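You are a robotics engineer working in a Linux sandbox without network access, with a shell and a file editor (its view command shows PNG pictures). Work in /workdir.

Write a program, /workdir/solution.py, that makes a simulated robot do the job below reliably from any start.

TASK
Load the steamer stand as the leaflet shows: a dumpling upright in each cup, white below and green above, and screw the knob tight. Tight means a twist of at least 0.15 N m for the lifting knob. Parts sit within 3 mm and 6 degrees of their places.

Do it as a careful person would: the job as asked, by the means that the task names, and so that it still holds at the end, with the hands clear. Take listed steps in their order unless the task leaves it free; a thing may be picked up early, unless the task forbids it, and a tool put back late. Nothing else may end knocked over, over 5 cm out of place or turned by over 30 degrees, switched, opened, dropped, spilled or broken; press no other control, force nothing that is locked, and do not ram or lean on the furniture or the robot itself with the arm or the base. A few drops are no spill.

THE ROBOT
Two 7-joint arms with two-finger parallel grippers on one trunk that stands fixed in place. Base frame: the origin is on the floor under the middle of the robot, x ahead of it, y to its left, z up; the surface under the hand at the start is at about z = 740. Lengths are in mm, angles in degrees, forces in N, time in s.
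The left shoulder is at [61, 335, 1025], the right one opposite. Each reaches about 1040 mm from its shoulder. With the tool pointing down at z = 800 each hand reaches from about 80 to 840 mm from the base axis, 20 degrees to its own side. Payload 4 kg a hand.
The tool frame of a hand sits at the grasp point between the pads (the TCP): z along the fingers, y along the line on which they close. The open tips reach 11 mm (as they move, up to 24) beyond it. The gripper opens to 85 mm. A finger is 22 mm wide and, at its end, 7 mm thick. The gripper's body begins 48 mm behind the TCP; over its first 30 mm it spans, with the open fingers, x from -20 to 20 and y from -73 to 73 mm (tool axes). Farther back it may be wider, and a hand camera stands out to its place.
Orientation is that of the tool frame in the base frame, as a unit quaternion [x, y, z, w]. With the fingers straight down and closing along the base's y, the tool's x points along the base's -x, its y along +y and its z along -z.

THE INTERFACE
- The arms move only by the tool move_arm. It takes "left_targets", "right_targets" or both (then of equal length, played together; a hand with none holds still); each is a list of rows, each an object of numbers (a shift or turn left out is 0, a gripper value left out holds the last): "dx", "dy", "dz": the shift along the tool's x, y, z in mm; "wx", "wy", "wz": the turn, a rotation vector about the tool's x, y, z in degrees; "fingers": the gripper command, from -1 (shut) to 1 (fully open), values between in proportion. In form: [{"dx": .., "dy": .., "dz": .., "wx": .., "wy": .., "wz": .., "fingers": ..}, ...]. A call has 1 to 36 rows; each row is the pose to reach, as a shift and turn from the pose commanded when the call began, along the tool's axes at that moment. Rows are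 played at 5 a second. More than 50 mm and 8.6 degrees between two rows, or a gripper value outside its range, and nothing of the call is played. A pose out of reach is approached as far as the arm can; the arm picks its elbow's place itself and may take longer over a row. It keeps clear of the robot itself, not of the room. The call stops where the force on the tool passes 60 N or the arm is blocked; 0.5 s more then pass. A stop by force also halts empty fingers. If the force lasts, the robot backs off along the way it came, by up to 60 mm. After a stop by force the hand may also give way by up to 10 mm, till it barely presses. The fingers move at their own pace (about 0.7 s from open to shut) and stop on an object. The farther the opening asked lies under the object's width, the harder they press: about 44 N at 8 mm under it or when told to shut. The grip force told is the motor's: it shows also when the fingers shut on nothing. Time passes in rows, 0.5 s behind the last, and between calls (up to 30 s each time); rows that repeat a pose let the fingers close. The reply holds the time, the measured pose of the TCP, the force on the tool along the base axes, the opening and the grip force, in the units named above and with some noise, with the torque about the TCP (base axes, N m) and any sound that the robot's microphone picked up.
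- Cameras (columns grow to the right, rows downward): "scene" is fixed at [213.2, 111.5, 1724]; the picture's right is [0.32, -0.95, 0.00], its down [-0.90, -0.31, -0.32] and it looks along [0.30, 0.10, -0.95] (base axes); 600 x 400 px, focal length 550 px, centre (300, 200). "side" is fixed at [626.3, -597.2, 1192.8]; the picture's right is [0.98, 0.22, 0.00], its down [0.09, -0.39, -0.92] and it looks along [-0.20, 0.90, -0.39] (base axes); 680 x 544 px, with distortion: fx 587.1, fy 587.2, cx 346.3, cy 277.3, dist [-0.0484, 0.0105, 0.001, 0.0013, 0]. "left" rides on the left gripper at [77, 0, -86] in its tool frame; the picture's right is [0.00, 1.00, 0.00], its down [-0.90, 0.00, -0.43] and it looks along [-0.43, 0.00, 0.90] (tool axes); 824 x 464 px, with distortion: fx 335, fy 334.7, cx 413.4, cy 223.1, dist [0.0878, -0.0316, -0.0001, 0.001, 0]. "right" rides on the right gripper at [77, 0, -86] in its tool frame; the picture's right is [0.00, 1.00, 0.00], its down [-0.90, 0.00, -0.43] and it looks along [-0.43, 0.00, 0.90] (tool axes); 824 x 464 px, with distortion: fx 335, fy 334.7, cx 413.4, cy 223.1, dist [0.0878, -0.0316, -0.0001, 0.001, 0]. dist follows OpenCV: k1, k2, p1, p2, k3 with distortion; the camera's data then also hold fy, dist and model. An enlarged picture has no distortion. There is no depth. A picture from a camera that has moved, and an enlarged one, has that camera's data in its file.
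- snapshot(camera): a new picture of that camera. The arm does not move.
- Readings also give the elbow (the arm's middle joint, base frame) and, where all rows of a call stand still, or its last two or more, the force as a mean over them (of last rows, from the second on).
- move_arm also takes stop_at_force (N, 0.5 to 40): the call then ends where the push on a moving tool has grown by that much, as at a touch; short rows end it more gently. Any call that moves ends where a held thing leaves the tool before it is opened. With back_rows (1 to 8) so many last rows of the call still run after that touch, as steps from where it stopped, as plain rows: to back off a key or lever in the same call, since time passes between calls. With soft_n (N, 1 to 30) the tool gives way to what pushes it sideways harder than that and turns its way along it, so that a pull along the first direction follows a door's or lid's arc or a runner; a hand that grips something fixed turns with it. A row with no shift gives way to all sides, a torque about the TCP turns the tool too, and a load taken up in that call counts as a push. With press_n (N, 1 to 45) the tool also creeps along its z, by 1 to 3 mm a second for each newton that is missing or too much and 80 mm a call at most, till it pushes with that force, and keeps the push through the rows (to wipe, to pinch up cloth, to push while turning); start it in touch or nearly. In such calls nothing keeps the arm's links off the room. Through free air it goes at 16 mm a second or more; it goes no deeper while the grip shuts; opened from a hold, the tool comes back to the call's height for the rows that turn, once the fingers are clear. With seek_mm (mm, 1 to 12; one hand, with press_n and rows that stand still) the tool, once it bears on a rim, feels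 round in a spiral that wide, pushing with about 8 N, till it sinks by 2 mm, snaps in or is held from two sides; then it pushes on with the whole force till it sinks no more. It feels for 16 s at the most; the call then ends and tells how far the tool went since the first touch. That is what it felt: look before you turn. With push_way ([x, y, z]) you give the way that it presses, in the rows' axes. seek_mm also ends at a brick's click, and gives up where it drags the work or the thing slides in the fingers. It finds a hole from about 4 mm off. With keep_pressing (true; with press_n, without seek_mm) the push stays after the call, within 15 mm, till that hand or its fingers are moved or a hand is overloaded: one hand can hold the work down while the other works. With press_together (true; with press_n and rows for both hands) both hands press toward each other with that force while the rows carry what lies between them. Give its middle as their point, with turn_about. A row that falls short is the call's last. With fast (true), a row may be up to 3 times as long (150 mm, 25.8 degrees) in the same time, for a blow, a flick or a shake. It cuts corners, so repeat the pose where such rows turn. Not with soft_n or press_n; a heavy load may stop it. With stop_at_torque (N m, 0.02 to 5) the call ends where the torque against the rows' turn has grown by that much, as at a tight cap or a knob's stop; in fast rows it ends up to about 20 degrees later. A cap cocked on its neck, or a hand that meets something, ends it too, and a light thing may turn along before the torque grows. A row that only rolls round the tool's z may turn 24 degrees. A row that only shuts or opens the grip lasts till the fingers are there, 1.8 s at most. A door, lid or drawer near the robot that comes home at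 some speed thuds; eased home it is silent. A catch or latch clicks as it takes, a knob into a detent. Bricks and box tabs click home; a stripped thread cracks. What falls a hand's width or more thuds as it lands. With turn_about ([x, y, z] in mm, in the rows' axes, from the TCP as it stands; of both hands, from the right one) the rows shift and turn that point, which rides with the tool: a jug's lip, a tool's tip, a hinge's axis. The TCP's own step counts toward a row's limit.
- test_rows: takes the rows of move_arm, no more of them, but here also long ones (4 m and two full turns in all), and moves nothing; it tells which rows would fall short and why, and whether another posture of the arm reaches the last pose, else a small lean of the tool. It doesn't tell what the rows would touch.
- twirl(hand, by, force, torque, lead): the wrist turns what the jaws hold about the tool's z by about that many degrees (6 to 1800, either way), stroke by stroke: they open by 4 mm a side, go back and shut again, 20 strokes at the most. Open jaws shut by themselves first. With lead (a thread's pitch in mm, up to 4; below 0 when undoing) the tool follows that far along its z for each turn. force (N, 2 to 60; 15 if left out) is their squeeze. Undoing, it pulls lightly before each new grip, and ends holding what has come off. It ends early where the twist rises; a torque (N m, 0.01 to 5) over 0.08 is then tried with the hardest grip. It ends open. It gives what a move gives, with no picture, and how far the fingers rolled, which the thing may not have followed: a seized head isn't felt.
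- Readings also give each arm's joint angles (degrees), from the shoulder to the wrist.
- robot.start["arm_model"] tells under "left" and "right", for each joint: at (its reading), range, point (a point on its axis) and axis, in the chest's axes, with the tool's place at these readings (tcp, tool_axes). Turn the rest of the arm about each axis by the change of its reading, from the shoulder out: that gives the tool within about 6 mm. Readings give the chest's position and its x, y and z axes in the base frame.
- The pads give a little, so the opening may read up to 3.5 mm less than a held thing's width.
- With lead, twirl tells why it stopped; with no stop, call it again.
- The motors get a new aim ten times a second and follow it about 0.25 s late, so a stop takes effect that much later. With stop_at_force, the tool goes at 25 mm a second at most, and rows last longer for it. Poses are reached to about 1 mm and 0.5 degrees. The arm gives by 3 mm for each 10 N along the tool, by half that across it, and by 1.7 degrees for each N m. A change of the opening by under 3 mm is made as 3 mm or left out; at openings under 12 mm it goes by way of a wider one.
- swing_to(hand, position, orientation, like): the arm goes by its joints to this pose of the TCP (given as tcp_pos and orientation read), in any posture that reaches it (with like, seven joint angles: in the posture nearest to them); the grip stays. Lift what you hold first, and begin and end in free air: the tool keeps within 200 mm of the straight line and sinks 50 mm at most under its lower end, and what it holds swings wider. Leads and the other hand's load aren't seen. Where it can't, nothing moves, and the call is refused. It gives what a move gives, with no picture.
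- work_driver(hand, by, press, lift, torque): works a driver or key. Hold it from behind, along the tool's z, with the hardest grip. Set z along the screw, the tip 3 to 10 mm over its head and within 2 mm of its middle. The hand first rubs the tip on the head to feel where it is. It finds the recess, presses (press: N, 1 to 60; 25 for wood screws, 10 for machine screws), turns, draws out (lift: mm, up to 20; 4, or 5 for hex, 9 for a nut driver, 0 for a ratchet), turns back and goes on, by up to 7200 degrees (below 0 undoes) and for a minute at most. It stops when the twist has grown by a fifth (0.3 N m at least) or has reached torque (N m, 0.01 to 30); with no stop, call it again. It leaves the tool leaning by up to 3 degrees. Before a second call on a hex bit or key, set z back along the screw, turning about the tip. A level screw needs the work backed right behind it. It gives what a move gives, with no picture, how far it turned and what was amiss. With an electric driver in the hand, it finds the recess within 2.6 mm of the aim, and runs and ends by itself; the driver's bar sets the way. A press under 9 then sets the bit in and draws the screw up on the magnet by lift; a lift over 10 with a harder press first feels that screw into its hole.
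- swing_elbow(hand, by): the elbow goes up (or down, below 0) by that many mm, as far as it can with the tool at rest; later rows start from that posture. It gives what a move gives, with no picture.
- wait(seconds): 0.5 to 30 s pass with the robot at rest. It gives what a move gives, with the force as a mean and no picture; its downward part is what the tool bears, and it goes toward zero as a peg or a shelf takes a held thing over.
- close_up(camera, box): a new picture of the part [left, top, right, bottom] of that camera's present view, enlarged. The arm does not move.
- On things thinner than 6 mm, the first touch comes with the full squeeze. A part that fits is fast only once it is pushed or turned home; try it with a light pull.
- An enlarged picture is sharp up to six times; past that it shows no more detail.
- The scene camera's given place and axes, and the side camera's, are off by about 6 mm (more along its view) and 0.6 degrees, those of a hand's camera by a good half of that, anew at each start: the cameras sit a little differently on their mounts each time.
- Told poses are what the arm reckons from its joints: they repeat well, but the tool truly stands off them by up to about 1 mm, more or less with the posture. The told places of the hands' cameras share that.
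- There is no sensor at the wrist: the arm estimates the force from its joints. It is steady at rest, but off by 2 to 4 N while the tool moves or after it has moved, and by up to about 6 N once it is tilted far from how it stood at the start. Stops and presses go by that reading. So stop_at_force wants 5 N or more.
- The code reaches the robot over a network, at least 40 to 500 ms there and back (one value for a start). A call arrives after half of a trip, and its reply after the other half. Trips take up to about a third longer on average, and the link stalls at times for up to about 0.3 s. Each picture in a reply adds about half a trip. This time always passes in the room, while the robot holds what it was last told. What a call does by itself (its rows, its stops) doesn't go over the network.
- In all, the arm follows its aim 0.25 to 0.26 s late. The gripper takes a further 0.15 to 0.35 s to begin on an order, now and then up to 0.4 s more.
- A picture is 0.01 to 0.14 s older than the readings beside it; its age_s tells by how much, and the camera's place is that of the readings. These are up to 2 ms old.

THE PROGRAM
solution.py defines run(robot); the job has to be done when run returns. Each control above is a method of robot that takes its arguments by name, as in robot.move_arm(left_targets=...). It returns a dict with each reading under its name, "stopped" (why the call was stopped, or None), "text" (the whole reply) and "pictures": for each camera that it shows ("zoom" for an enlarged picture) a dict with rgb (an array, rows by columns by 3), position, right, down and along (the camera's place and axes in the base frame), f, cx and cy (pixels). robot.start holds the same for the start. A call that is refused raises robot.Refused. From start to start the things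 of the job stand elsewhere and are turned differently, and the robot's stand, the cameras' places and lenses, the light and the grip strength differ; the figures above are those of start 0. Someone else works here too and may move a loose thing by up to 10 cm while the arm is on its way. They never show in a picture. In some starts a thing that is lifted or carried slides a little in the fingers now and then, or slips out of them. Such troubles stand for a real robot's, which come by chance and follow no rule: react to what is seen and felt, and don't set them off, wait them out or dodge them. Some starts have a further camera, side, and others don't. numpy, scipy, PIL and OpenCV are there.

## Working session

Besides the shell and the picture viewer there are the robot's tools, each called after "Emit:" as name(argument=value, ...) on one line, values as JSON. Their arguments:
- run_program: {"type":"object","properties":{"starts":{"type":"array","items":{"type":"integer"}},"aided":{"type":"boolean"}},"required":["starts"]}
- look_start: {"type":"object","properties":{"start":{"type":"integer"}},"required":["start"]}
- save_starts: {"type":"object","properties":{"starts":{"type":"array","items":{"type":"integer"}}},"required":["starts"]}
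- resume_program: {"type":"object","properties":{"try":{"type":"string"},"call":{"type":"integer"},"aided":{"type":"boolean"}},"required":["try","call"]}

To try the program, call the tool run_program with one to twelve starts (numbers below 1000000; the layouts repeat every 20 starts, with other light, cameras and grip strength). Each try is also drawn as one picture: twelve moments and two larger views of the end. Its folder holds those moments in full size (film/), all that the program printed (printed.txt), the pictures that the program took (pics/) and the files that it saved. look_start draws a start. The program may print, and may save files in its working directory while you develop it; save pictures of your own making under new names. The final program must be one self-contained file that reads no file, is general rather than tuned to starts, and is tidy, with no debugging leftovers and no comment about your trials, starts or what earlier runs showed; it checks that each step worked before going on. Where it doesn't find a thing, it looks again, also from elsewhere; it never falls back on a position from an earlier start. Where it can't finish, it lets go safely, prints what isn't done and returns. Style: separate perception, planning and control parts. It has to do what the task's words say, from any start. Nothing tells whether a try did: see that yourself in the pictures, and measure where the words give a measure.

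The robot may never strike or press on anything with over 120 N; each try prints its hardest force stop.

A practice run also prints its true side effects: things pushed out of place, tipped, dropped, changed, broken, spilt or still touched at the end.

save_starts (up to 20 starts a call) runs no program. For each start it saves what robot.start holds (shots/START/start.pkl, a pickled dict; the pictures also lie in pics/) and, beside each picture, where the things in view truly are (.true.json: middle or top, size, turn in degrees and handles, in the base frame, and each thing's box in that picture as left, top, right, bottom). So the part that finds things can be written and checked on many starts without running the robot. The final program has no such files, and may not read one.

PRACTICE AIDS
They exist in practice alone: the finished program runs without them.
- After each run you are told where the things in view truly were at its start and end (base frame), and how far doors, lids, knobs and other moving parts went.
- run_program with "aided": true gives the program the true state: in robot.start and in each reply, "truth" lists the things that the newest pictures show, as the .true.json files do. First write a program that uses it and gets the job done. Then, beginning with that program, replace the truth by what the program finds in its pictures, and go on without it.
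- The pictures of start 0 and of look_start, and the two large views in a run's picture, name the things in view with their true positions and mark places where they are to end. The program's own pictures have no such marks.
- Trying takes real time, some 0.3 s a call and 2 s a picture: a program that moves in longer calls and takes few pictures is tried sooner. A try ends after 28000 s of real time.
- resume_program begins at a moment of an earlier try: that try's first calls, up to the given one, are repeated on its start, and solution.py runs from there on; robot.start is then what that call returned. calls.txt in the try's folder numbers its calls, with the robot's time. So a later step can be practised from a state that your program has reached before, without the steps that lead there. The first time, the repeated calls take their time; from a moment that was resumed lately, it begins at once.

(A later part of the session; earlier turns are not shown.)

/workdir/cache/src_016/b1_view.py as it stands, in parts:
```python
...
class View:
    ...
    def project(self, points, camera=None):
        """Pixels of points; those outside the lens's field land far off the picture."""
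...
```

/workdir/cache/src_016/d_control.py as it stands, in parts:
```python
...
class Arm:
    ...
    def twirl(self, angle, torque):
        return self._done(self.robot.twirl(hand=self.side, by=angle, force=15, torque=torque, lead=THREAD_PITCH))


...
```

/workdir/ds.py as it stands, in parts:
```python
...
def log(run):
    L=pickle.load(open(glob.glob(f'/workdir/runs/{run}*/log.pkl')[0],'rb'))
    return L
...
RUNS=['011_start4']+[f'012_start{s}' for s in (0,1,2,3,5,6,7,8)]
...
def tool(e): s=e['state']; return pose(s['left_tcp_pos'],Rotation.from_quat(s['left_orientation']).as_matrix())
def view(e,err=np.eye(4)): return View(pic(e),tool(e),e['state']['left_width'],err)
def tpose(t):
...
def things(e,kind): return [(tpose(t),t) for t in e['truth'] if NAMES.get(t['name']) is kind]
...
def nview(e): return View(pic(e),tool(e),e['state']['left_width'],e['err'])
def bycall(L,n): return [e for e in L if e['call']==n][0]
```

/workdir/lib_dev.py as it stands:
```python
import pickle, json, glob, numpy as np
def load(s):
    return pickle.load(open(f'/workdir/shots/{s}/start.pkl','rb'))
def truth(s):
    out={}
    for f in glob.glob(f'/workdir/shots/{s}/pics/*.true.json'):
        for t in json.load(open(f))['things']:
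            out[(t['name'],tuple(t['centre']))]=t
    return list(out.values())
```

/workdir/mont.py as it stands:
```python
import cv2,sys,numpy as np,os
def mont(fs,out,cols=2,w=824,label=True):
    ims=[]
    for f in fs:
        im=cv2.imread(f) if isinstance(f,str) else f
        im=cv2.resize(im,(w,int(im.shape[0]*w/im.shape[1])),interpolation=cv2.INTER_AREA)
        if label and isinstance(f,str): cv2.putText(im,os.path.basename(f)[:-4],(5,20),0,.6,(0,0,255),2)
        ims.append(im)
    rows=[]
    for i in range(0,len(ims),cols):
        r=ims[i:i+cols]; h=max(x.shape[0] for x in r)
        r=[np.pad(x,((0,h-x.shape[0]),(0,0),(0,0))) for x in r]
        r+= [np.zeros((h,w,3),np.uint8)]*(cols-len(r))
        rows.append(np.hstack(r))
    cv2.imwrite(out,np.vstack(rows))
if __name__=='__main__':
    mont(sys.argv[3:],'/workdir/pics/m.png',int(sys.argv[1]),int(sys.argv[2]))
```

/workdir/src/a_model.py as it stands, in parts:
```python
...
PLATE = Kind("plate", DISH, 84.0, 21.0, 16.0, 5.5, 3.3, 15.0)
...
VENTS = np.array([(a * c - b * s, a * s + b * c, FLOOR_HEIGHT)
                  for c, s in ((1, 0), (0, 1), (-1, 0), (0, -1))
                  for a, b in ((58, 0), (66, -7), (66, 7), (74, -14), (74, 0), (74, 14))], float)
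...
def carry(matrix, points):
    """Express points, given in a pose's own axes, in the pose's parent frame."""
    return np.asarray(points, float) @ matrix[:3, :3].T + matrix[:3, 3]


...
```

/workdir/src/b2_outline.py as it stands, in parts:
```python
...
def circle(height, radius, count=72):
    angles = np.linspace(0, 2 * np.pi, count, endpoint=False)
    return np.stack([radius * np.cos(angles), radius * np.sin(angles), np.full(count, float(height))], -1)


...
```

View /workdir/runs/017_start4/film.png

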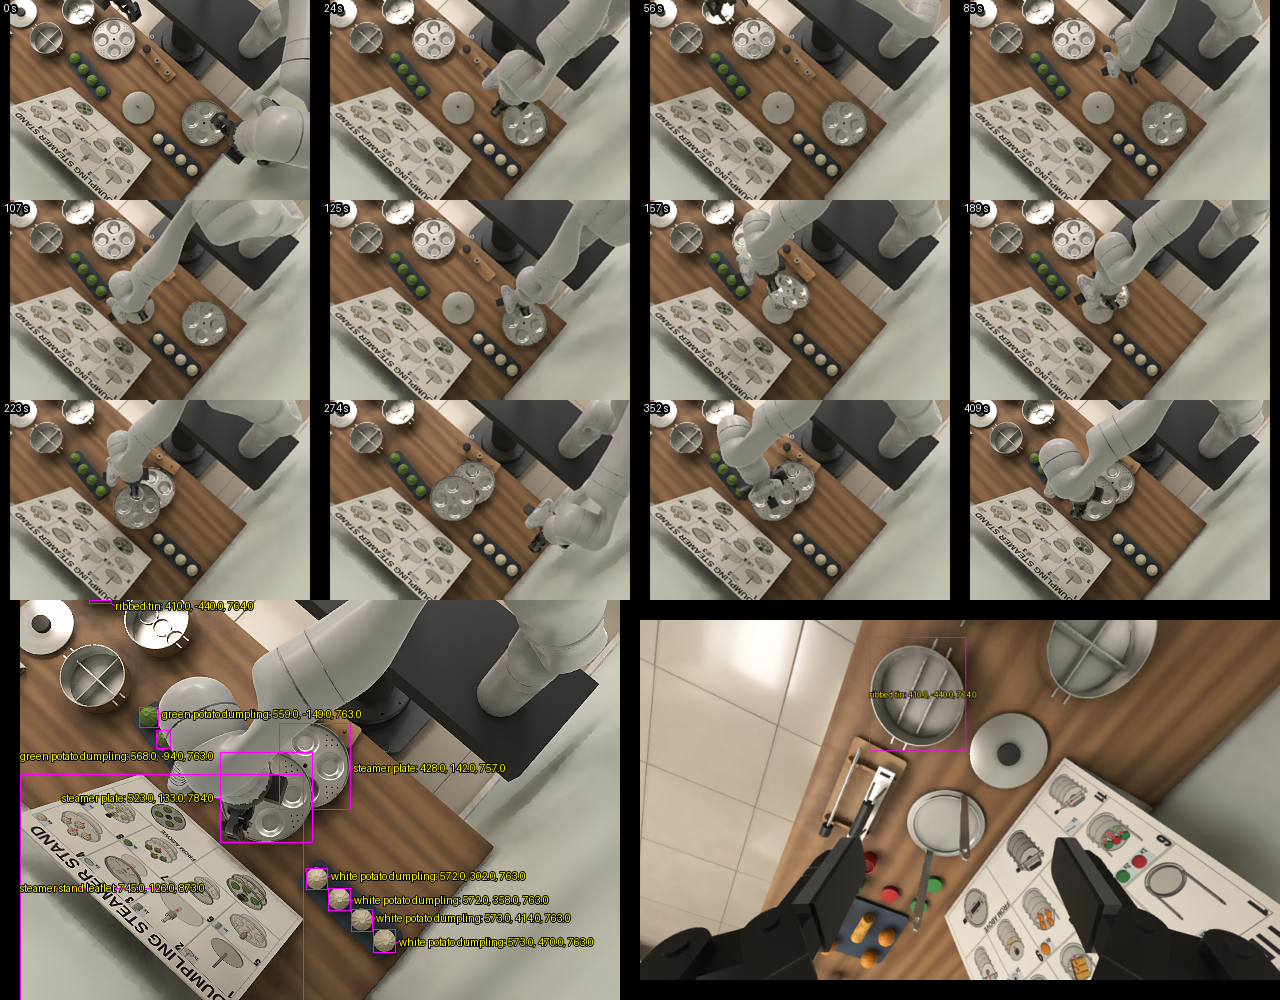

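```bash
cd /workdir && cat > t23.py <<'EOF'
from ds import *
from mont import mont
L=log('017_start4'); ims=[]
for n in (61,66,71,104,112,120):
    e=bycall(L,n); v=nview(e); im=np.ascontiguousarray(v.rgb[...,::-1]).astype(np.uint8)
    T=tool(e); P=min(things(e,PLATE),key=lambda p:np.linalg.norm(p[0][:3,3]-T[:3,3]))
    print(n,P[1],np.round(T[:3,3]),e['state']['left_width'])
    for p in v.project(carry(P[0],VENTS)): cv2.circle(im,tuple(p.round().astype(int).tolist()),2,(0,0,255),-1)
    cv2.putText(im,str(n),(5,20),0,.7,(0,0,255),2); ims.append(im)
mont(ims,'pics/m.png',2,824)
EOF
python t23.py
```

```text
61 {'name': 'steamer plate', 'centre': [411.0, 390.0, 878.0], 'size': [168.0, 168.0, 21.0], 'yaw': -104.0, 'tilt': 2, 'foot_top_z': [863.0, 893.0]} [363. 323. 905.] 4.0
66 {'name': 'steamer plate', 'centre': [531.0, 166.0, 876.0], 'size': [168.0, 168.0, 21.0], 'yaw': -87.0, 'tilt': 6, 'foot_top_z': [856.0, 896.0]} [505.  88. 904.] 4.0
71 {'name': 'steamer plate', 'centre': [531.0, 182.0, 878.0], 'size': [168.0, 168.0, 21.0], 'yaw': -92.0, 'tilt': 6, 'foot_top_z': [856.0, 899.0]} [495. 105. 895.] 4.0
104 {'name': 'steamer plate', 'centre': [536.0, 164.0, 880.0], 'size': [168.0, 168.0, 21.0], 'yaw': -90.0, 'tilt': 0, 'foot_top_z': [869.0, 891.0]} [476. 105. 904.] 4.4
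112 {'name': 'steamer plate', 'centre': [535.0, 165.0, 796.0], 'size': [168.0, 168.0, 21.0], 'yaw': -90.0, 'tilt': 7, 'foot_top_z': [775.0, 818.0]} [477. 106. 894.] 14.8
120 {'name': 'steamer plate', 'centre': [535.0, 165.0, 796.0], 'size': [168.0, 168.0, 21.0], 'yaw': -90.0, 'tilt': 7, 'foot_top_z': [775.0, 818.0]} [507. 248. 896.] 14.8
```

View /workdir/pics/m.png

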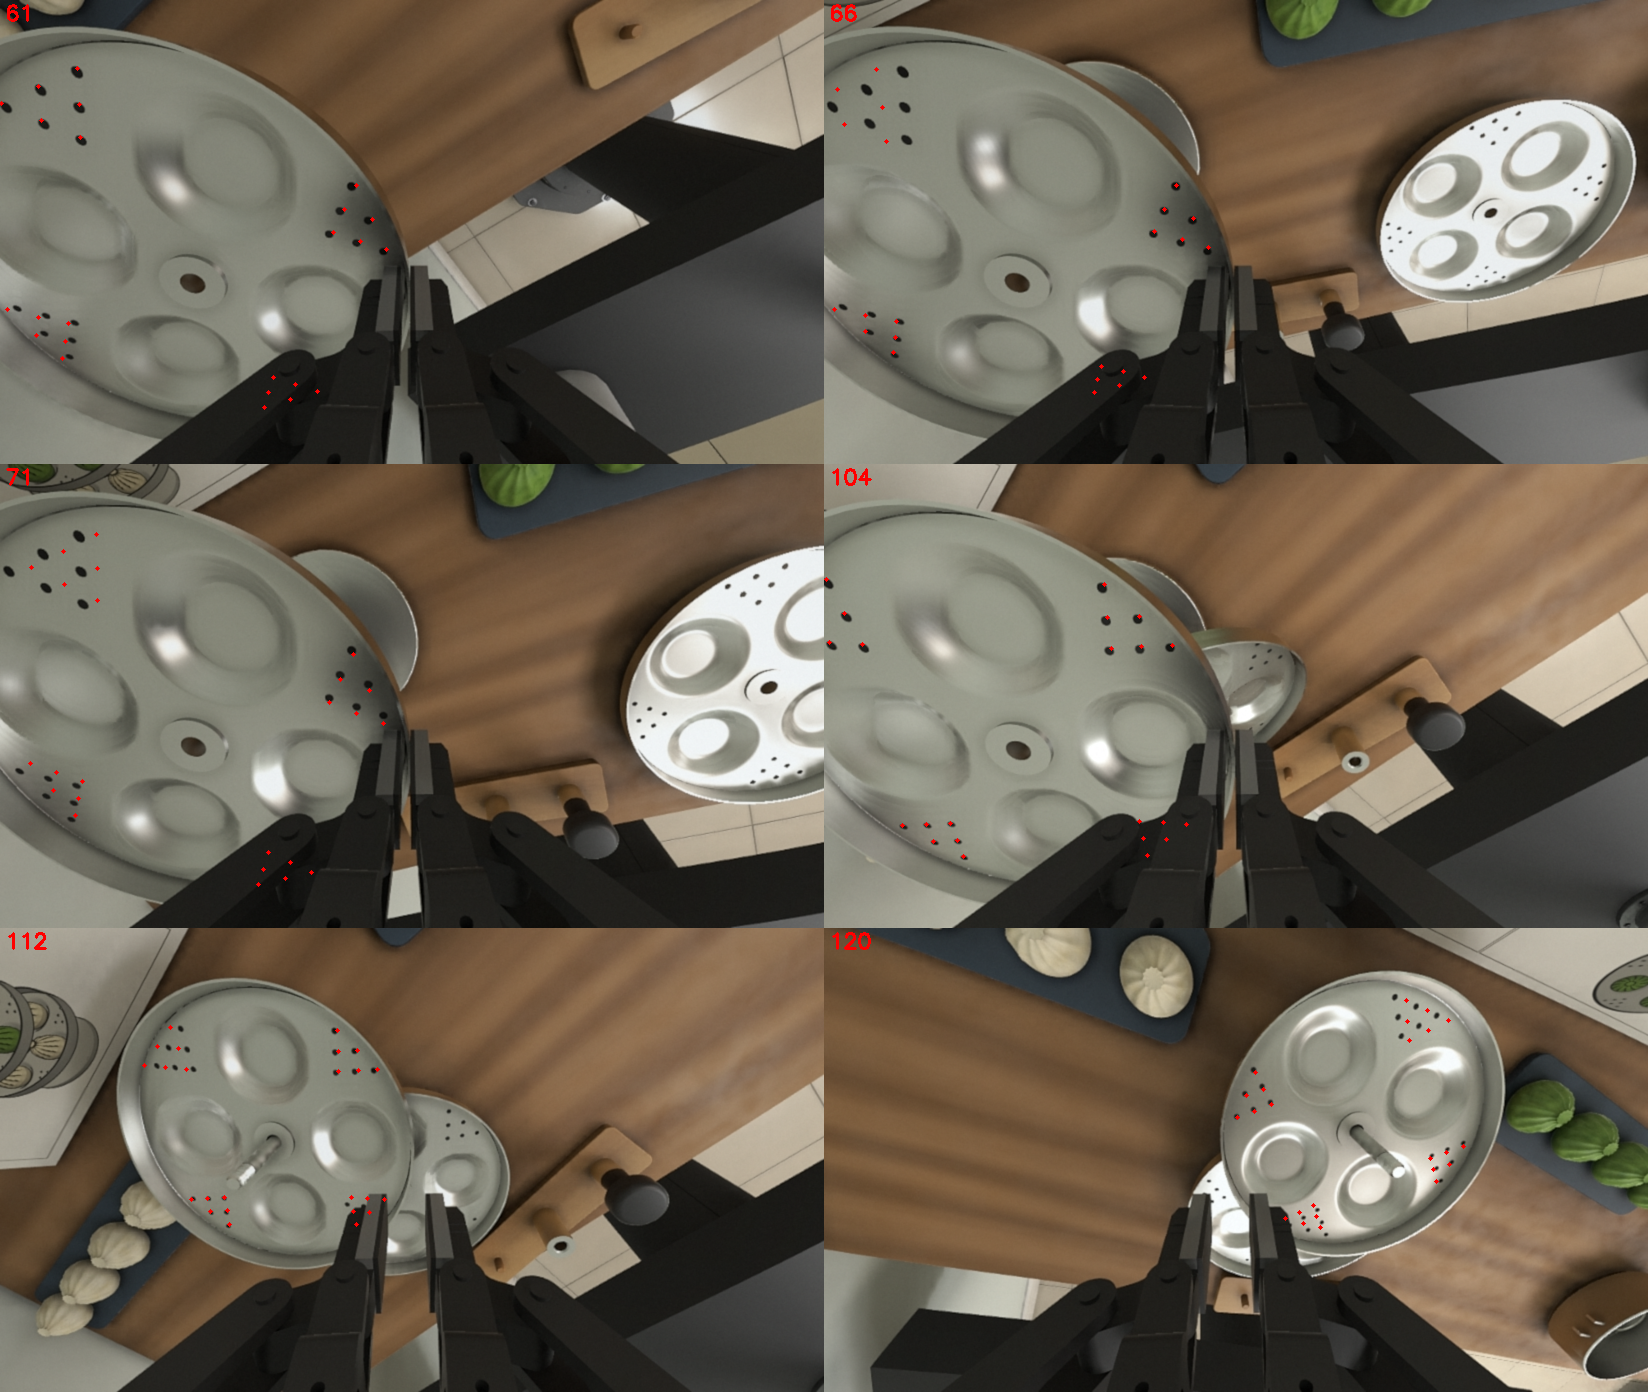

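```bash
cd /workdir && python - <<'EOF'
from ds import *
L=log('017_start0')
for t in L[-1]['truth']: print(t)
import json
d=json.load(open('shots/0/pics/'+[f for f in os.listdir('shots/0/pics') if f.endswith('scene.true.json')][0]))
print({k:v for k,v in d.items() if k!='things'})
for t in d['things'][:4]: print(t)
EOF
ls pics | head -50; ls start0/pics
```

```text
{'name': 'steamer stand', 'centre': [519.0, 170.0, 793.0], 'size': [124.0, 124.0, 106.0], 'yaw': -92.0, 'tilt': 0, 'foot_top_z': [740.0, 846.0]}
{'name': 'short sleeve', 'centre': [519.0, 170.0, 762.0], 'size': [19.0, 19.0, 21.0], 'yaw': -116.0, 'tilt': 0, 'foot_top_z': [752.0, 773.0]}
{'name': 'steamer plate', 'centre': [518.0, 171.0, 783.0], 'size': [168.0, 168.0, 21.0], 'yaw': -97.0, 'tilt': 0, 'foot_top_z': [773.0, 794.0]}
{'name': 'white potato dumpling', 'centre': [489.0, 209.0, 790.0], 'size': [39.0, 39.0, 30.0], 'yaw': -83.0, 'tilt': 0, 'foot_top_z': [775.0, 805.0]}
{'name': 'white potato dumpling', 'centre': [548.0, 133.0, 790.0], 'size': [39.0, 39.0, 30.0], 'yaw': -165.0, 'tilt': 0, 'foot_top_z': [775.0, 805.0]}
{'name': 'white potato dumpling', 'centre': [482.0, 140.0, 790.0], 'size': [39.0, 39.0, 30.0], 'yaw': -37.0, 'tilt': 0, 'foot_top_z': [775.0, 805.0]}
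{'name': 'white potato dumpling', 'centre': [555.0, 200.0, 790.0], 'size': [39.0, 39.0, 30.0], 'yaw': -5.0, 'tilt': 0, 'foot_top_z': [775.0, 805.0]}
{'name': 'long sleeve', 'centre': [519.0, 170.0, 802.0], 'size': [19.0, 19.0, 35.0], 'yaw': -152.0, 'tilt': 0, 'foot_top_z': [785.0, 820.0]}
{'name': 'steamer plate', 'centre': [519.0, 171.0, 830.0], 'size': [168.0, 168.0, 21.0], 'yaw': -97.0, 'tilt': 0, 'foot_top_z': [820.0, 841.0]}
{'name': 'green potato dumpling', 'centre': [556.0, 201.0, 837.0], 'size': [39.0, 39.0, 30.0], 'yaw': 9.0, 'tilt': 0, 'foot_top_z': [822.0, 852.0]}
{'name': 'green potato dumpling', 'centre': [481.0, 142.0, 837.0], 'size': [39.0, 39.0, 30.0], 'yaw': 47.0, 'tilt': 0, 'foot_top_z': [822.0, 852.0]}
{'name': 'green potato dumpling', 'centre': [548.0, 133.0, 837.0], 'size': [39.0, 39.0, 30.0], 'yaw': -31.0, 'tilt': 0, 'foot_top_z': [822.0, 852.0]}
{'name': 'green potato dumpling', 'centre': [489.0, 209.0, 837.0], 'size': [39.0, 39.0, 30.0], 'yaw': 17.0, 'tilt': 0, 'foot_top_z': [822.0, 852.0]}
{'name': 'lifting knob', 'centre': [519.0, 170.0, 857.0], 'size': [32.0, 32.0, 50.0], 'yaw': -126.0, 'tilt': 0, 'foot_top_z': [832.0, 882.0]}
{'name': 'peg board', 'centre': [396.0, 159.0, 750.0], 'size': [170.0, 48.0, 20.0], 'yaw': -101.0, 'tilt': 0, 'foot_top_z': [740.0, 760.0]}
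{'name': 'steamer stand leaflet', 'centre': [739.0, 164.0, 873.0], 'size': [420.0, 193.0, 265.0], 'yaw': -88.0, 'tilt': 0, 'foot_top_z': [740.0, 1005.0]}
{'time_s': 0.0}
{'name': 'steamer stand', 'centre': [522.0, 164.0, 793.0], 'size': [124.0, 124.0, 106.0], 'yaw': -86.0, 'tilt': 0, 'foot_top_z': [740.0, 846.0], 'box': [289, 184, 354, 247]}
{'name': 'short sleeve', 'centre': [408.0, 216.0, 758.0], 'size': [19.0, 19.0, 21.0], 'yaw': -101.0, 'tilt': 0, 'foot_top_z': [748.0, 769.0], 'box': [270, 255, 281, 268]}
{'name': 'steamer plate', 'centre': [427.0, 378.0, 751.0], 'size': [168.0, 168.0, 21.0], 'yaw': -93.0, 'tilt': 0, 'foot_top_z': [740.0, 761.0], 'box': [150, 182, 242, 271]}
{'name': 'white potato dumpling', 'centre': [581.0, 454.0, 763.0], 'size': [39.0, 39.0, 30.0], 'yaw': -92.0, 'tilt': 0, 'foot_top_z': [748.0, 778.0], 'box': [179, 131, 200, 151]}
m.png
scenes0.png
scenes1.png
w_011_start4.png
w_012_start0.png
w_012_start1.png
w_012_start2.png
w_012_start3.png
w_012_start5.png
w_012_start6.png
w_012_start7.png
w_012_start8.png
000_left.json
000_left.png
000_right.json
000_right.png
000_scene.json
000_scene.png
000_side.json
000_side.png
```

View /workdir/start0/pics/000_scene.png

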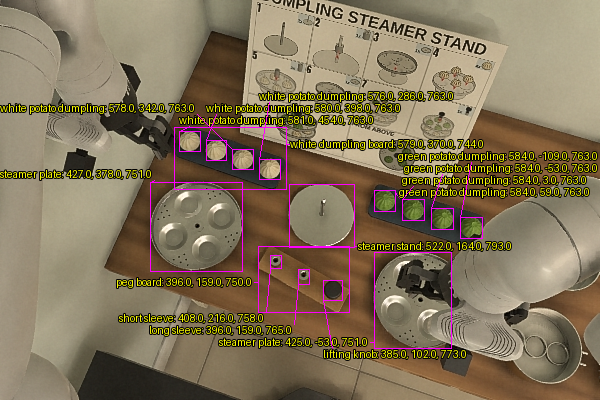

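```bash
cd /workdir && python - <<'EOF'
from lib_dev import *
print([ (s,[t['yaw'] for t in truth(s) if t['name']=='steamer stand'],[t['yaw'] for t in truth(s) if 'leaflet' in t['name']]) for s in range(20)])
EOF
tail -14 runs/017_start0/calls.txt
cat > solution.py <<'EOF'
import numpy as np
def run(robot):
    def tr():
        r=robot.snapshot(camera='left'); return [(t['name'][-6:],t['centre'],t['yaw']) for t in r['truth'] if t['name'] in('steamer stand','steamer plate','lifting knob')]
    def say(r,tag): print(tag,r['time_s'],r['left_tcp_pos'],r['left_joint angles'][6],'F',r['left_contact_force'],'T',r['left_wrist_torque'][2],r['left_width'],r['left_grasp_force'],str(r['stopped'])[:60],r.get('heard'))
    print(tr())
    r=robot.twirl(hand='left',by=1080,force=15,torque=0.07,lead=1.25); say(r,'twirl .07'); print([l for l in r['text'].split('\n') if not l.startswith(('left_','right_','chest'))]); print(tr())
    r=robot.move_arm(left_targets=[{'fingers':-1}]*2); r=robot.wait(seconds=1); say(r,'grip')
    for i in range(14):
        r=robot.move_arm(left_targets=[{'wz':4}]*2); r=robot.wait(seconds=.6); say(r,i); print('    ',tr())
EOF
```

```text
[(0, [-86.0], []), (1, [-92.0], []), (2, [-90.0], []), (3, [-92.0], []), (4, [-90.0], []), (5, [88.0], []), (6, [-91.0], []), (7, [-92.0], []), (8, [-90.0], []), (9, [-90.0], []), (10, [-90.0], []), (11, [-90.0], []), (12, [-90.0], []), (13, [-91.0], []), (14, [-89.0], []), (15, [-91.0], []), (16, [-90.0], []), (17, [-90.0], []), (18, [-87.0], []), (19, [-90.0], [])]
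415 783.6 s close_up
416 785.6 s swing_to
417 785.8 s snapshot
418 786.3 s close_up
419 788.2 s move_arm
420 790.3 s move_arm
421 855.9 s twirl
422 918.2 s twirl
423 975.1 s twirl
424 976.3 s move_arm
425 977.5 s wait
426 979.5 s move_arm
427 979.7 s close_up
428 980.1 s snapshot
```

Emit:
resume_program(try="runs/017_start0", call=422, aided=true)

```text
start 0: the program ran to its end; ended at 1019 s after 47 calls; force stops 0; side effects: st knob is still touched; picture: runs/018_start0/film.png
truly, at the start (base frame, mm): steamer stand middle [522.0, 164.0, 793.0], turned -86.0 degrees; short sleeve middle [408.0, 216.0, 758.0], turned -101.0 degrees; steamer plate middle [427.0, 378.0, 751.0], turned -93.0 degrees; white potato dumpling middle [581.0, 454.0, 763.0], turned -92.0 degrees; white potato dumpling middle [580.0, 398.0, 763.0], turned -55.0 degrees; white potato dumpling middle [578.0, 342.0, 763.0], turned -18.0 degrees; white potato dumpling middle [576.0, 286.0, 763.0], turned 19.0 degrees; long sleeve middle [396.0, 159.0, 765.0], turned -101.0 degrees; steamer plate middle [425.0, -53.0, 751.0], turned -93.0 degrees; green potato dumpling middle [584.0, 59.0, 763.0], turned -90.0 degrees; green potato dumpling middle [584.0, 3.0, 763.0], turned -53.0 degrees; green potato dumpling middle [584.0, -53.0, 763.0], turned -16.0 degrees; green potato dumpling middle [584.0, -109.0, 763.0], turned 21.0 degrees; lifting knob middle [385.0, 102.0, 773.0], turned -101.0 degrees; white dumpling board middle [579.0, 370.0, 744.0], turned -92.0 degrees; peg board middle [396.0, 159.0, 750.0], turned -101.0 degrees
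truly, at the end (base frame, mm): steamer stand middle [519.0, 170.0, 793.0], turned -113.0 degrees; short sleeve middle [519.0, 169.0, 762.0], turned -137.0 degrees; steamer plate middle [518.0, 170.0, 783.0], turned -118.0 degrees; white potato dumpling middle [505.0, 217.0, 790.0], turned -105.0 degrees; white potato dumpling middle [532.0, 125.0, 790.0], turned 174.0 degrees; white potato dumpling middle [473.0, 155.0, 790.0], turned -59.0 degrees; white potato dumpling middle [564.0, 184.0, 790.0], turned -27.0 degrees; long sleeve middle [519.0, 169.0, 802.0], turned -174.0 degrees; steamer plate middle [519.0, 170.0, 830.0], turned -119.0 degrees; green potato dumpling middle [565.0, 185.0, 837.0], turned -13.0 degrees; green potato dumpling middle [473.0, 158.0, 837.0], turned 25.0 degrees; green potato dumpling middle [532.0, 125.0, 837.0], turned -53.0 degrees; green potato dumpling middle [506.0, 217.0, 837.0], turned -5.0 degrees; lifting knob middle [519.0, 170.0, 857.0], turned -156.0 degrees; peg board middle [396.0, 159.0, 750.0], turned -101.0 degrees; steamer stand leaflet middle [739.0, 164.0, 873.0], turned -88.0 degrees
19.0, 170.0, 793.0], -93.0), (' plate', [519.0, 171.0, 783.0], -98.0), (' plate', [519.0, 171.0, 830.0], -98.0), ('g knob', [519.0, 170.0, 857.0], -122.0)]
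5 995.4 [519.4, 170.1, 894.1] 117.0 F [-0.7, -0.4, 1.5] T 0.29 30.8 43.7 None None
     [(' stand', [519.0, 170.0, 793.0], -93.0), (' plate', [519.0, 171.0, 783.0], -98.0), (' plate', [519.0, 171.0, 830.0], -98.0), ('g knob', [519.0, 170.0, 857.0], -126.0)]
6 998.2 [519.4, 170.1, 894.1] 120.3 F [1.5, -0.6, 3.8] T 0.38 30.8 43.8 None None
     [(' stand', [519.0, 170.0, 793.0], -93.0), (' plate', [519.0, 171.0, 783.0], -98.0), (' plate', [519.0, 171.0, 830.0], -98.0), ('g knob', [519.0, 170.0, 857.0], -130.0)]
7 1001.1 [519.5, 170.3, 894.1] 123.8 F [1.0, 0.0, 3.1] T 0.02 30.8 43.6 None None
     [(' stand', [519.0, 170.0, 793.0], -96.0), (' plate', [519.0, 171.0, 783.0], -101.0), (' plate', [519.0, 171.0, 830.0], -101.0), ('g knob', [519.0, 170.0, 857.0], -134.0)]
8 1003.9 [519.7, 169.9, 894.2] 127.1 F [-1.1, -0.8, 5.1] T 0.22 30.8 44.2 None None
     [(' stand', [520.0, 170.0, 793.0], -98.0), (' plate', [519.0, 170.0, 783.0], -103.0), (' plate', [520.0, 170.0, 830.0], -103.0), ('g knob', [520.0, 170.0, 857.0], -137.0)]
9 1006.8 [519.7, 170.1, 894.3] 130.5 F [0.3, 2.7, 2.8] T 0.08 30.8 43.5 None None
     [(' stand', [520.0, 170.0, 793.0], -101.0), (' plate', [519.0, 171.0, 783.0], -106.0), (' plate', [520.0, 171.0, 830.0], -106.0), ('g knob', [520.0, 170.0, 857.0], -141.0)]
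10 1009.6 [519.7, 169.8, 894.3] 133.8 F [0.8, -1.8, 2.5] T 0.17 30.8 44.1 None None
     [(' stand', [520.0, 170.0, 793.0], -104.0), (' plate', [519.0, 170.0, 783.0], -109.0), (' plate', [520.0, 170.0, 830.0], -109.0), ('g knob', [520.0, 170.0, 857.0], -145.0)]
11 1012.5 [519.7, 170.1, 894.4] 137.1 F [2.1, -0.2, 2.5] T 0.35 30.8 43.5 None None
     [(' stand', [520.0, 170.0, 793.0], -107.0), (' plate', [519.0, 171.0, 783.0], -112.0), (' plate', [520.0, 171.0, 830.0], -112.0), ('g knob', [520.0, 170.0, 857.0], -148.0)]
12 1015.3 [519.7, 170.6, 894.6] 141.0 F [0.7, 0.2, 2.4] T -0.13 30.8 43.8 None None
     [(' stand', [520.0, 171.0, 793.0], -110.0), (' plate', [519.0, 171.0, 783.0], -115.0), (' plate', [520.0, 171.0, 830.0], -115.0), ('g knob', [520.0, 171.0, 857.0], -152.0)]
13 1018.1 [518.6, 170.1, 894.7] 144.4 F [-3.2, -2.7, 5.0] T 0.17 30.8 44.4 None None
     [(' stand', [519.0, 170.0, 793.0], -113.0), (' plate', [518.0, 170.0, 783.0], -118.0), (' plate', [519.0, 170.0, 830.0], -119.0), ('g knob', [519.0, 170.0, 857.0], -156.0)]
```

```bash
cd /workdir && cut -c1-330 runs/018_start0/printed.txt | head -20; grep -n "twirl" -A3 runs/012_start[1-8]/printed.txt | cut -c1-140 | grep torque
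```

```text
[(' stand', [519.0, 170.0, 793.0], -93.0), (' plate', [519.0, 171.0, 783.0], -98.0), (' plate', [519.0, 171.0, 830.0], -98.0), ('g knob', [519.0, 170.0, 859.0], 49.0)]
twirl .07 974.6 [519.4, 170.1, 894.1] 97.2 F [0.2, -0.3, 3.2] T 0.06 46.1 0.1 the twist at the wrist rose to the torque asked for None
['time_s: 974.6', 'fingers rolled: 502.0', 'strokes: 5', 'stopped: the twist at the wrist rose to the torque asked for']
[(' stand', [519.0, 170.0, 793.0], -93.0), (' plate', [519.0, 171.0, 783.0], -98.0), (' plate', [519.0, 171.0, 830.0], -98.0), ('g knob', [519.0, 170.0, 857.0], -102.0)]
grip 978.5 [519.4, 170.1, 894.1] 97.2 F [0.2, -0.2, 3.3] T 0.07 30.8 44.3 None None
0 981.0 [519.4, 170.1, 894.1] 100.4 F [0.2, -0.2, 1.2] T 0.13 30.8 44.0 None None
     [(' stand', [519.0, 170.0, 793.0], -93.0), (' plate', [519.0, 171.0, 783.0], -98.0), (' plate', [519.0, 171.0, 830.0], -98.0), ('g knob', [519.0, 170.0, 857.0], -106.0)]
1 984.0 [519.4, 170.1, 894.1] 103.8 F [0.2, -1.3, 3.3] T 0.09 30.8 43.5 None None
     [(' stand', [519.0, 170.0, 793.0], -93.0), (' plate', [519.0, 171.0, 783.0], -98.0), (' plate', [519.0, 171.0, 830.0], -98.0), ('g knob', [519.0, 170.0, 857.0], -110.0)]
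2 986.8 [519.4, 170.1, 894.1] 107.1 F [-1.5, -2.2, 1.7] T 0.1 30.8 43.4 None None
     [(' stand', [519.0, 170.0, 793.0], -93.0), (' plate', [519.0, 171.0, 783.0], -98.0), (' plate', [519.0, 171.0, 830.0], -98.0), ('g knob', [519.0, 170.0, 857.0], -114.0)]
3 989.7 [519.4, 170.1, 894.1] 110.4 F [-0.6, -1.7, 1.3] T 0.24 30.8 43.8 None None
     [(' stand', [519.0, 170.0, 793.0], -93.0), (' plate', [519.0, 171.0, 783.0], -98.0), (' plate', [519.0, 171.0, 830.0], -98.0), ('g knob', [519.0, 170.0, 857.0], -118.0)]
4 992.5 [519.4, 170.1, 894.1] 113.6 F [-0.1, 0.6, 1.9] T 0.14 30.8 44.1 None None
     [(' stand', [519.0, 170.0, 793.0], -93.0), (' plate', [519.0, 171.0, 783.0], -98.0), (' plate', [519.0, 171.0, 830.0], -98.0), ('g knob', [519.0, 170.0, 857.0], -122.0)]
5 995.4 [519.4, 170.1, 894.1] 117.0 F [-0.7, -0.4, 1.5] T 0.29 30.8 43.7 None None
     [(' stand', [519.0, 170.0, 793.0], -93.0), (' plate', [519.0, 171.0, 783.0], -98.0), (' plate', [519.0, 171.0, 830.0], -98.0), ('g knob', [519.0, 170.0, 857.0], -126.0)]
6 998.2 [519.4, 170.1, 894.1] 120.3 F [1.5, -0.6, 3.8] T 0.38 30.8 43.8 None None
     [(' stand', [519.0, 170.0, 793.0], -93.0), (' plate', [519.0, 171.0, 783.0], -98.0), (' plate', [519.0, 171.0, 830.0], -98.0), ('g knob', [519.0, 170.0, 857.0], -130.0)]
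7 1001.1 [519.5, 170.3, 894.1] 123.8 F [1.0, 0.0, 3.1] T 0.02 30.8 43.6 None None
runs/012_start1/printed.txt:60:   twirl the twist at the wrist rose to the torque asked for [502.9, 265.4, 894.0] 501.0
runs/012_start2/printed.txt:131:   twirl the twist at the wrist rose to the torque asked for [443.3, 217.1, 894.2] 501.0
runs/012_start3/printed.txt:90:   twirl the twist at the wrist rose to the torque asked for [506.6, 166.0, 895.3] 501.0
runs/012_start6/printed.txt:60:   twirl the twist at the wrist rose to the torque asked for [488.5, 165.8, 894.0] 502.0
runs/012_start7/printed.txt:61:   twirl the twist at the wrist rose to the torque asked for [565.7, 265.3, 894.7] 540.0
runs/012_start8/printed.txt:65:   twirl the twist at the wrist rose to the torque asked for [534.7, 165.4, 894.0] 501.0
```

```bash
cd /workdir && for s in 1 2 3 6 7 8; do grep -B3 -A0 "twirl" runs/012_start$s/printed.txt | cut -c1-120 | grep "twirl\|felt" | tr '\n' '|'; echo; done
cat > solution.py <<'EOF'
import numpy as np
def run(robot):
    def tr():
        r=robot.snapshot(camera='left'); return [(t['name'][-6:],t['centre'],t['yaw']) for t in r['truth'] if t['name'] in('steamer stand','lifting knob')]
    def say(r,tag): print(tag,r['time_s'],r['left_tcp_pos'],np.round(r['left_joint angles']).astype(int)[[0,2,6]],'F',r['left_contact_force'],r['left_width'],str(r['stopped'])[:30],r.get('fingers rolled'),r.get('strokes'),tr())
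    say(robot.start,'start')
    for i in range(24):
        r=robot.twirl(hand='left',by=100,force=15,torque=0.25,lead=1.25); say(r,i)
        if r['stopped'] and 'torque' in r['stopped']: break
        j=r['left_joint angles'][6]; back=j+50; n=int(abs(back)//22)+1
        if back>5: r=robot.move_arm(left_targets=[{'wz':-back*min(k+1,n)/n} for k in range(n+1)])
EOF
```

```text
   felt True left 7.8|   twirl None [502.2, 265.5, 895.9] 930.0|   twirl None [502.3, 264.9, 894.2] 720.0|   twirl the twist at the wrist rose to the torque asked for [502.9, 265.4, 894.0] 501.0|
   felt True left 8.0|   twirl None [442.9, 217.3, 896.3] 940.0|   twirl None [442.7, 217.1, 895.4] 720.0|   twirl the twist at the wrist rose to the torque asked for [443.3, 217.1, 894.2] 501.0|
   felt True left 8.1|   twirl None [505.8, 166.3, 897.2] 930.0|   twirl None [506.3, 165.8, 895.4] 720.0|   twirl the twist at the wrist rose to the torque asked for [506.6, 166.0, 895.3] 501.0|
   felt True left 8.0|   twirl None [488.3, 165.3, 896.9] 940.0|   twirl None [488.2, 165.8, 895.1] 720.0|   twirl the twist at the wrist rose to the torque asked for [488.5, 165.8, 894.0] 502.0|
   felt True left 7.7|   twirl None [564.3, 266.3, 896.1] 910.0|   twirl None [565.2, 265.3, 895.4] 720.0|   twirl the twist at the wrist rose to the torque asked for [565.7, 265.3, 894.7] 540.0|
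   felt True left 7.7|   twirl None [535.0, 165.5, 895.6] 930.0|   twirl None [534.5, 165.4, 894.1] 720.0|   twirl the twist at the wrist rose to the torque asked for [534.7, 165.4, 894.0] 501.0|
```

Emit:
resume_program(try="runs/017_start0", call=420, aided=true)

```text
start 0: the program ran to its end; ended at 1035 s after 66 calls; force stops 0; side effects: none; picture: runs/019_start0/film.png
truly, at the start (base frame, mm): steamer stand middle [522.0, 164.0, 793.0], turned -86.0 degrees; short sleeve middle [408.0, 216.0, 758.0], turned -101.0 degrees; steamer plate middle [427.0, 378.0, 751.0], turned -93.0 degrees; white potato dumpling middle [581.0, 454.0, 763.0], turned -92.0 degrees; white potato dumpling middle [580.0, 398.0, 763.0], turned -55.0 degrees; white potato dumpling middle [578.0, 342.0, 763.0], turned -18.0 degrees; white potato dumpling middle [576.0, 286.0, 763.0], turned 19.0 degrees; long sleeve middle [396.0, 159.0, 765.0], turned -101.0 degrees; steamer plate middle [425.0, -53.0, 751.0], turned -93.0 degrees; green potato dumpling middle [584.0, 59.0, 763.0], turned -90.0 degrees; green potato dumpling middle [584.0, 3.0, 763.0], turned -53.0 degrees; green potato dumpling middle [584.0, -53.0, 763.0], turned -16.0 degrees; green potato dumpling middle [584.0, -109.0, 763.0], turned 21.0 degrees; lifting knob middle [385.0, 102.0, 773.0], turned -101.0 degrees; white dumpling board middle [579.0, 370.0, 744.0], turned -92.0 degrees; peg board middle [396.0, 159.0, 750.0], turned -101.0 degrees
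truly, at the end (base frame, mm): steamer stand middle [519.0, 169.0, 793.0], turned -92.0 degrees; short sleeve middle [520.0, 168.0, 762.0], turned -116.0 degrees; steamer plate middle [519.0, 169.0, 783.0], turned -97.0 degrees; white potato dumpling middle [490.0, 207.0, 790.0], turned -84.0 degrees; white potato dumpling middle [548.0, 131.0, 790.0], turned -165.0 degrees; white potato dumpling middle [482.0, 139.0, 790.0], turned -37.0 degrees; white potato dumpling middle [556.0, 199.0, 790.0], turned -5.0 degrees; long sleeve middle [520.0, 168.0, 802.0], turned -153.0 degrees; steamer plate middle [519.0, 169.0, 830.0], turned -97.0 degrees; green potato dumpling middle [557.0, 200.0, 837.0], turned 9.0 degrees; green potato dumpling middle [482.0, 141.0, 837.0], turned 47.0 degrees; green potato dumpling middle [548.0, 132.0, 837.0], turned -31.0 degrees; green potato dumpling middle [491.0, 207.0, 837.0], turned 16.0 degrees; lifting knob middle [519.0, 169.0, 857.0], turned -127.0 degrees; peg board middle [396.0, 159.0, 750.0], turned -101.0 degrees; steamer stand leaflet middle [739.0, 164.0, 873.0], turned -88.0 degrees
 -80.0)]
7 875.6 [519.4, 168.9, 897.1] [33 22 46] F [-0.3, -0.7, 2.6] 45.5 None 100.0 2 [(' stand', [519.0, 169.0, 793.0], -92.0), ('g knob', [519.0, 169.0, 862.0], 179.0)]
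8 886.2 [519.3, 168.6, 896.6] [42 37 58] F [-1.6, -0.1, 3.3] 45.5 None 100.0 2 [(' stand', [519.0, 169.0, 793.0], -92.0), ('g knob', [519.0, 169.0, 861.0], 79.0)]
9 897.4 [518.9, 168.6, 896.4] [37 27 44] F [0.1, -1.2, 3.4] 45.5 None 100.0 2 [(' stand', [519.0, 169.0, 793.0], -92.0), ('g knob', [519.0, 169.0, 861.0], -21.0)]
10 908.3 [519.4, 168.7, 895.6] [34 23 48] F [-0.9, -2.6, 3.3] 45.5 None 100.0 2 [(' stand', [519.0, 169.0, 793.0], -92.0), ('g knob', [519.0, 169.0, 861.0], -121.0)]
11 919.0 [519.6, 169.0, 895.5] [44 39 60] F [1.4, -1.2, 1.3] 45.5 None 100.0 2 [(' stand', [519.0, 169.0, 793.0], -92.0), ('g knob', [519.0, 169.0, 860.0], 139.0)]
12 930.2 [519.7, 168.2, 895.8] [37 27 43] F [-1.3, -0.5, 3.4] 45.5 None 100.0 2 [(' stand', [519.0, 169.0, 793.0], -92.0), ('g knob', [519.0, 169.0, 860.0], 39.0)]
13 941.0 [519.4, 168.6, 895.3] [33 22 47] F [-1.0, -0.3, 3.2] 45.5 None 100.0 2 [(' stand', [519.0, 169.0, 793.0], -92.0), ('g knob', [519.0, 169.0, 860.0], -61.0)]
14 951.8 [519.5, 168.6, 895.0] [42 37 59] F [0.1, -1.0, 2.7] 45.5 None 100.0 2 [(' stand', [519.0, 169.0, 793.0], -92.0), ('g knob', [519.0, 169.0, 859.0], -161.0)]
15 962.6 [519.7, 169.3, 894.7] [36 26 44] F [-1.0, 0.7, 2.6] 45.5 None 100.0 2 [(' stand', [519.0, 169.0, 793.0], -92.0), ('g knob', [519.0, 169.0, 859.0], 99.0)]
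16 973.5 [519.3, 169.0, 893.9] [34 22 48] F [1.0, -0.8, 2.5] 45.5 None 100.0 2 [(' stand', [519.0, 169.0, 793.0], -92.0), ('g knob', [519.0, 169.0, 859.0], -1.0)]
17 983.9 [519.6, 169.0, 894.1] [43 38 59] F [-1.9, -0.6, 2.8] 45.5 None 100.0 2 [(' stand', [519.0, 169.0, 793.0], -92.0), ('g knob', [519.0, 169.0, 858.0], -101.0)]
18 994.9 [519.2, 168.9, 894.0] [38 29 44] F [1.4, -1.8, 2.7] 45.5 None 100.0 2 [(' stand', [519.0, 169.0, 793.0], -92.0), ('g knob', [519.0, 169.0, 858.0], 159.0)]
19 1005.5 [519.5, 168.8, 893.4] [34 23 47] F [0.5, -0.8, 2.0] 45.5 None 100.0 2 [(' stand', [519.0, 169.0, 793.0], -92.0), ('g knob', [519.0, 169.0, 857.0], 59.0)]
20 1015.9 [519.3, 168.3, 893.0] [43 38 58] F [-0.3, -0.6, 3.5] 45.5 None 100.0 2 [(' stand', [519.0, 169.0, 793.0], -92.0), ('g knob', [519.0, 169.0, 857.0], -41.0)]
21 1034.1 [519.1, 168.7, 893.1] [51 54 43] F [0.4, -1.1, 2.9] 45.5 the twist at the wrist rose to 67.0 3 [(' stand', [519.0, 169.0, 793.0], -92.0), ('g knob', [519.0, 169.0, 857.0], -127.0)]
```

```bash
cd /workdir && cut -c1-250 runs/019_start0/printed.txt | head -30
```

```text
start 790.3 [523.0, 163.9, 897.9] [20  1 -4] F [0.5, -2.8, 1.8] 31.7 stopped in row 7 (left hand):  None None [(' stand', [522.0, 164.0, 793.0], -86.0), ('g knob', [522.0, 164.0, 864.0], -100.0)]
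0 798.3 [521.4, 167.6, 898.1] [  3 -27  80] F [1.0, -0.7, 2.2] 47.2 None 100.0 2 [(' stand', [519.0, 169.0, 793.0], -92.0), ('g knob', [519.0, 169.0, 864.0], 160.0)]
1 809.7 [519.7, 167.2, 897.9] [33 22 77] F [-0.4, -1.0, 1.6] 46.8 None 100.0 2 [(' stand', [519.0, 169.0, 793.0], -92.0), ('g knob', [519.0, 169.0, 864.0], 60.0)]
2 820.8 [519.6, 168.5, 897.7] [39 31 55] F [0.4, -1.5, 2.3] 46.8 None 100.0 2 [(' stand', [519.0, 169.0, 793.0], -92.0), ('g knob', [519.0, 169.0, 863.0], -40.0)]
3 831.8 [519.7, 169.5, 897.0] [40 32 51] F [0.0, -1.0, 1.2] 46.8 None 100.0 2 [(' stand', [519.0, 169.0, 793.0], -92.0), ('g knob', [519.0, 169.0, 863.0], -140.0)]
4 843.1 [519.5, 168.6, 897.6] [35 25 46] F [0.0, -0.6, 3.9] 45.5 None 100.0 2 [(' stand', [519.0, 169.0, 793.0], -92.0), ('g knob', [519.0, 169.0, 863.0], 120.0)]
5 853.9 [519.8, 168.9, 897.5] [44 39 58] F [0.7, 0.3, 0.2] 45.5 None 100.0 2 [(' stand', [519.0, 169.0, 793.0], -92.0), ('g knob', [519.0, 169.0, 862.0], 20.0)]
6 864.7 [519.7, 168.8, 897.4] [38 30 45] F [1.0, -1.4, 2.0] 45.5 None 100.0 2 [(' stand', [519.0, 169.0, 793.0], -92.0), ('g knob', [519.0, 169.0, 862.0], -80.0)]
7 875.6 [519.4, 168.9, 897.1] [33 22 46] F [-0.3, -0.7, 2.6] 45.5 None 100.0 2 [(' stand', [519.0, 169.0, 793.0], -92.0), ('g knob', [519.0, 169.0, 862.0], 179.0)]
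8 886.2 [519.3, 168.6, 896.6] [42 37 58] F [-1.6, -0.1, 3.3] 45.5 None 100.0 2 [(' stand', [519.0, 169.0, 793.0], -92.0), ('g knob', [519.0, 169.0, 861.0], 79.0)]
9 897.4 [518.9, 168.6, 896.4] [37 27 44] F [0.1, -1.2, 3.4] 45.5 None 100.0 2 [(' stand', [519.0, 169.0, 793.0], -92.0), ('g knob', [519.0, 169.0, 861.0], -21.0)]
10 908.3 [519.4, 168.7, 895.6] [34 23 48] F [-0.9, -2.6, 3.3] 45.5 None 100.0 2 [(' stand', [519.0, 169.0, 793.0], -92.0), ('g knob', [519.0, 169.0, 861.0], -121.0)]
11 919.0 [519.6, 169.0, 895.5] [44 39 60] F [1.4, -1.2, 1.3] 45.5 None 100.0 2 [(' stand', [519.0, 169.0, 793.0], -92.0), ('g knob', [519.0, 169.0, 860.0], 139.0)]
12 930.2 [519.7, 168.2, 895.8] [37 27 43] F [-1.3, -0.5, 3.4] 45.5 None 100.0 2 [(' stand', [519.0, 169.0, 793.0], -92.0), ('g knob', [519.0, 169.0, 860.0], 39.0)]
13 941.0 [519.4, 168.6, 895.3] [33 22 47] F [-1.0, -0.3, 3.2] 45.5 None 100.0 2 [(' stand', [519.0, 169.0, 793.0], -92.0), ('g knob', [519.0, 169.0, 860.0], -61.0)]
14 951.8 [519.5, 168.6, 895.0] [42 37 59] F [0.1, -1.0, 2.7] 45.5 None 100.0 2 [(' stand', [519.0, 169.0, 793.0], -92.0), ('g knob', [519.0, 169.0, 859.0], -161.0)]
15 962.6 [519.7, 169.3, 894.7] [36 26 44] F [-1.0, 0.7, 2.6] 45.5 None 100.0 2 [(' stand', [519.0, 169.0, 793.0], -92.0), ('g knob', [519.0, 169.0, 859.0], 99.0)]
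16 973.5 [519.3, 169.0, 893.9] [34 22 48] F [1.0, -0.8, 2.5] 45.5 None 100.0 2 [(' stand', [519.0, 169.0, 793.0], -92.0), ('g knob', [519.0, 169.0, 859.0], -1.0)]
17 983.9 [519.6, 169.0, 894.1] [43 38 59] F [-1.9, -0.6, 2.8] 45.5 None 100.0 2 [(' stand', [519.0, 169.0, 793.0], -92.0), ('g knob', [519.0, 169.0, 858.0], -101.0)]
18 994.9 [519.2, 168.9, 894.0] [38 29 44] F [1.4, -1.8, 2.7] 45.5 None 100.0 2 [(' stand', [519.0, 169.0, 793.0], -92.0), ('g knob', [519.0, 169.0, 858.0], 159.0)]
19 1005.5 [519.5, 168.8, 893.4] [34 23 47] F [0.5, -0.8, 2.0] 45.5 None 100.0 2 [(' stand', [519.0, 169.0, 793.0], -92.0), ('g knob', [519.0, 169.0, 857.0], 59.0)]
20 1015.9 [519.3, 168.3, 893.0] [43 38 58] F [-0.3, -0.6, 3.5] 45.5 None 100.0 2 [(' stand', [519.0, 169.0, 793.0], -92.0), ('g knob', [519.0, 169.0, 857.0], -41.0)]
21 1034.1 [519.1, 168.7, 893.1] [51 54 43] F [0.4, -1.1, 2.9] 45.5 the twist at the wrist rose to 67.0 3 [(' stand', [519.0, 169.0, 793.0], -92.0), ('g knob', [519.0, 169.0, 857.0], -127.0)]
```

```bash
cd /workdir && python - <<'EOF'
from ds import *
for r in RUNS:
    L=log(r); S=[(e['tag'],t['centre'][:2],t['yaw']) for e in L for t in e['truth'] if t['name']=='steamer stand']
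    ch=[S[0]]+[b for a,b in zip(S,S[1:]) if a[1:]!=b[1:]]
    print(r,ch[:8])
EOF
cat > solution.py <<'EOF'
import numpy as np
def run(robot):
    def tr():
        r=robot.snapshot(camera='left'); return [(t['name'][-6:],t['centre'],t['yaw'],t['tilt']) for t in r['truth'] if t['name'] in('steamer stand','lifting knob')]
    def say(r,tag): print(tag,r['time_s'],r['left_tcp_pos'],np.round(r['left_joint angles']).astype(int)[[0,2,6]],'F',r['left_contact_force'],r['left_width'],str(r['stopped'])[:30],r.get('fingers rolled'),r.get('strokes'),tr())
    say(robot.start,'start')
    r=robot.move_arm(left_targets=[{'fingers':45/42.5-1}]*2); say(robot.wait(seconds=.5),'open')
    for i in range(3):
        r=robot.twirl(hand='left',by=100,force=15,torque=0.25,lead=1.25); say(r,i)
EOF
```

```text
011_start4 [('scan', [535.0, 165.0], -90.0)]
012_start0 [('scan', [522.0, 164.0], -86.0)]
012_start1 [('scan', [502.0, 265.0], -92.0)]
012_start2 [('scan', [443.0, 217.0], -90.0), ('placed knob', [443.0, 217.0], -96.0)]
012_start3 [('scan', [506.0, 166.0], -92.0), ('placed knob', [506.0, 166.0], -94.0)]
012_start5 [('scan', [408.0, 161.0], 88.0)]
012_start6 [('scan', [488.0, 165.0], -91.0)]
012_start7 [('scan', [565.0, 265.0], -92.0)]
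012_start8 [('scan', [535.0, 165.0], -90.0)]
```

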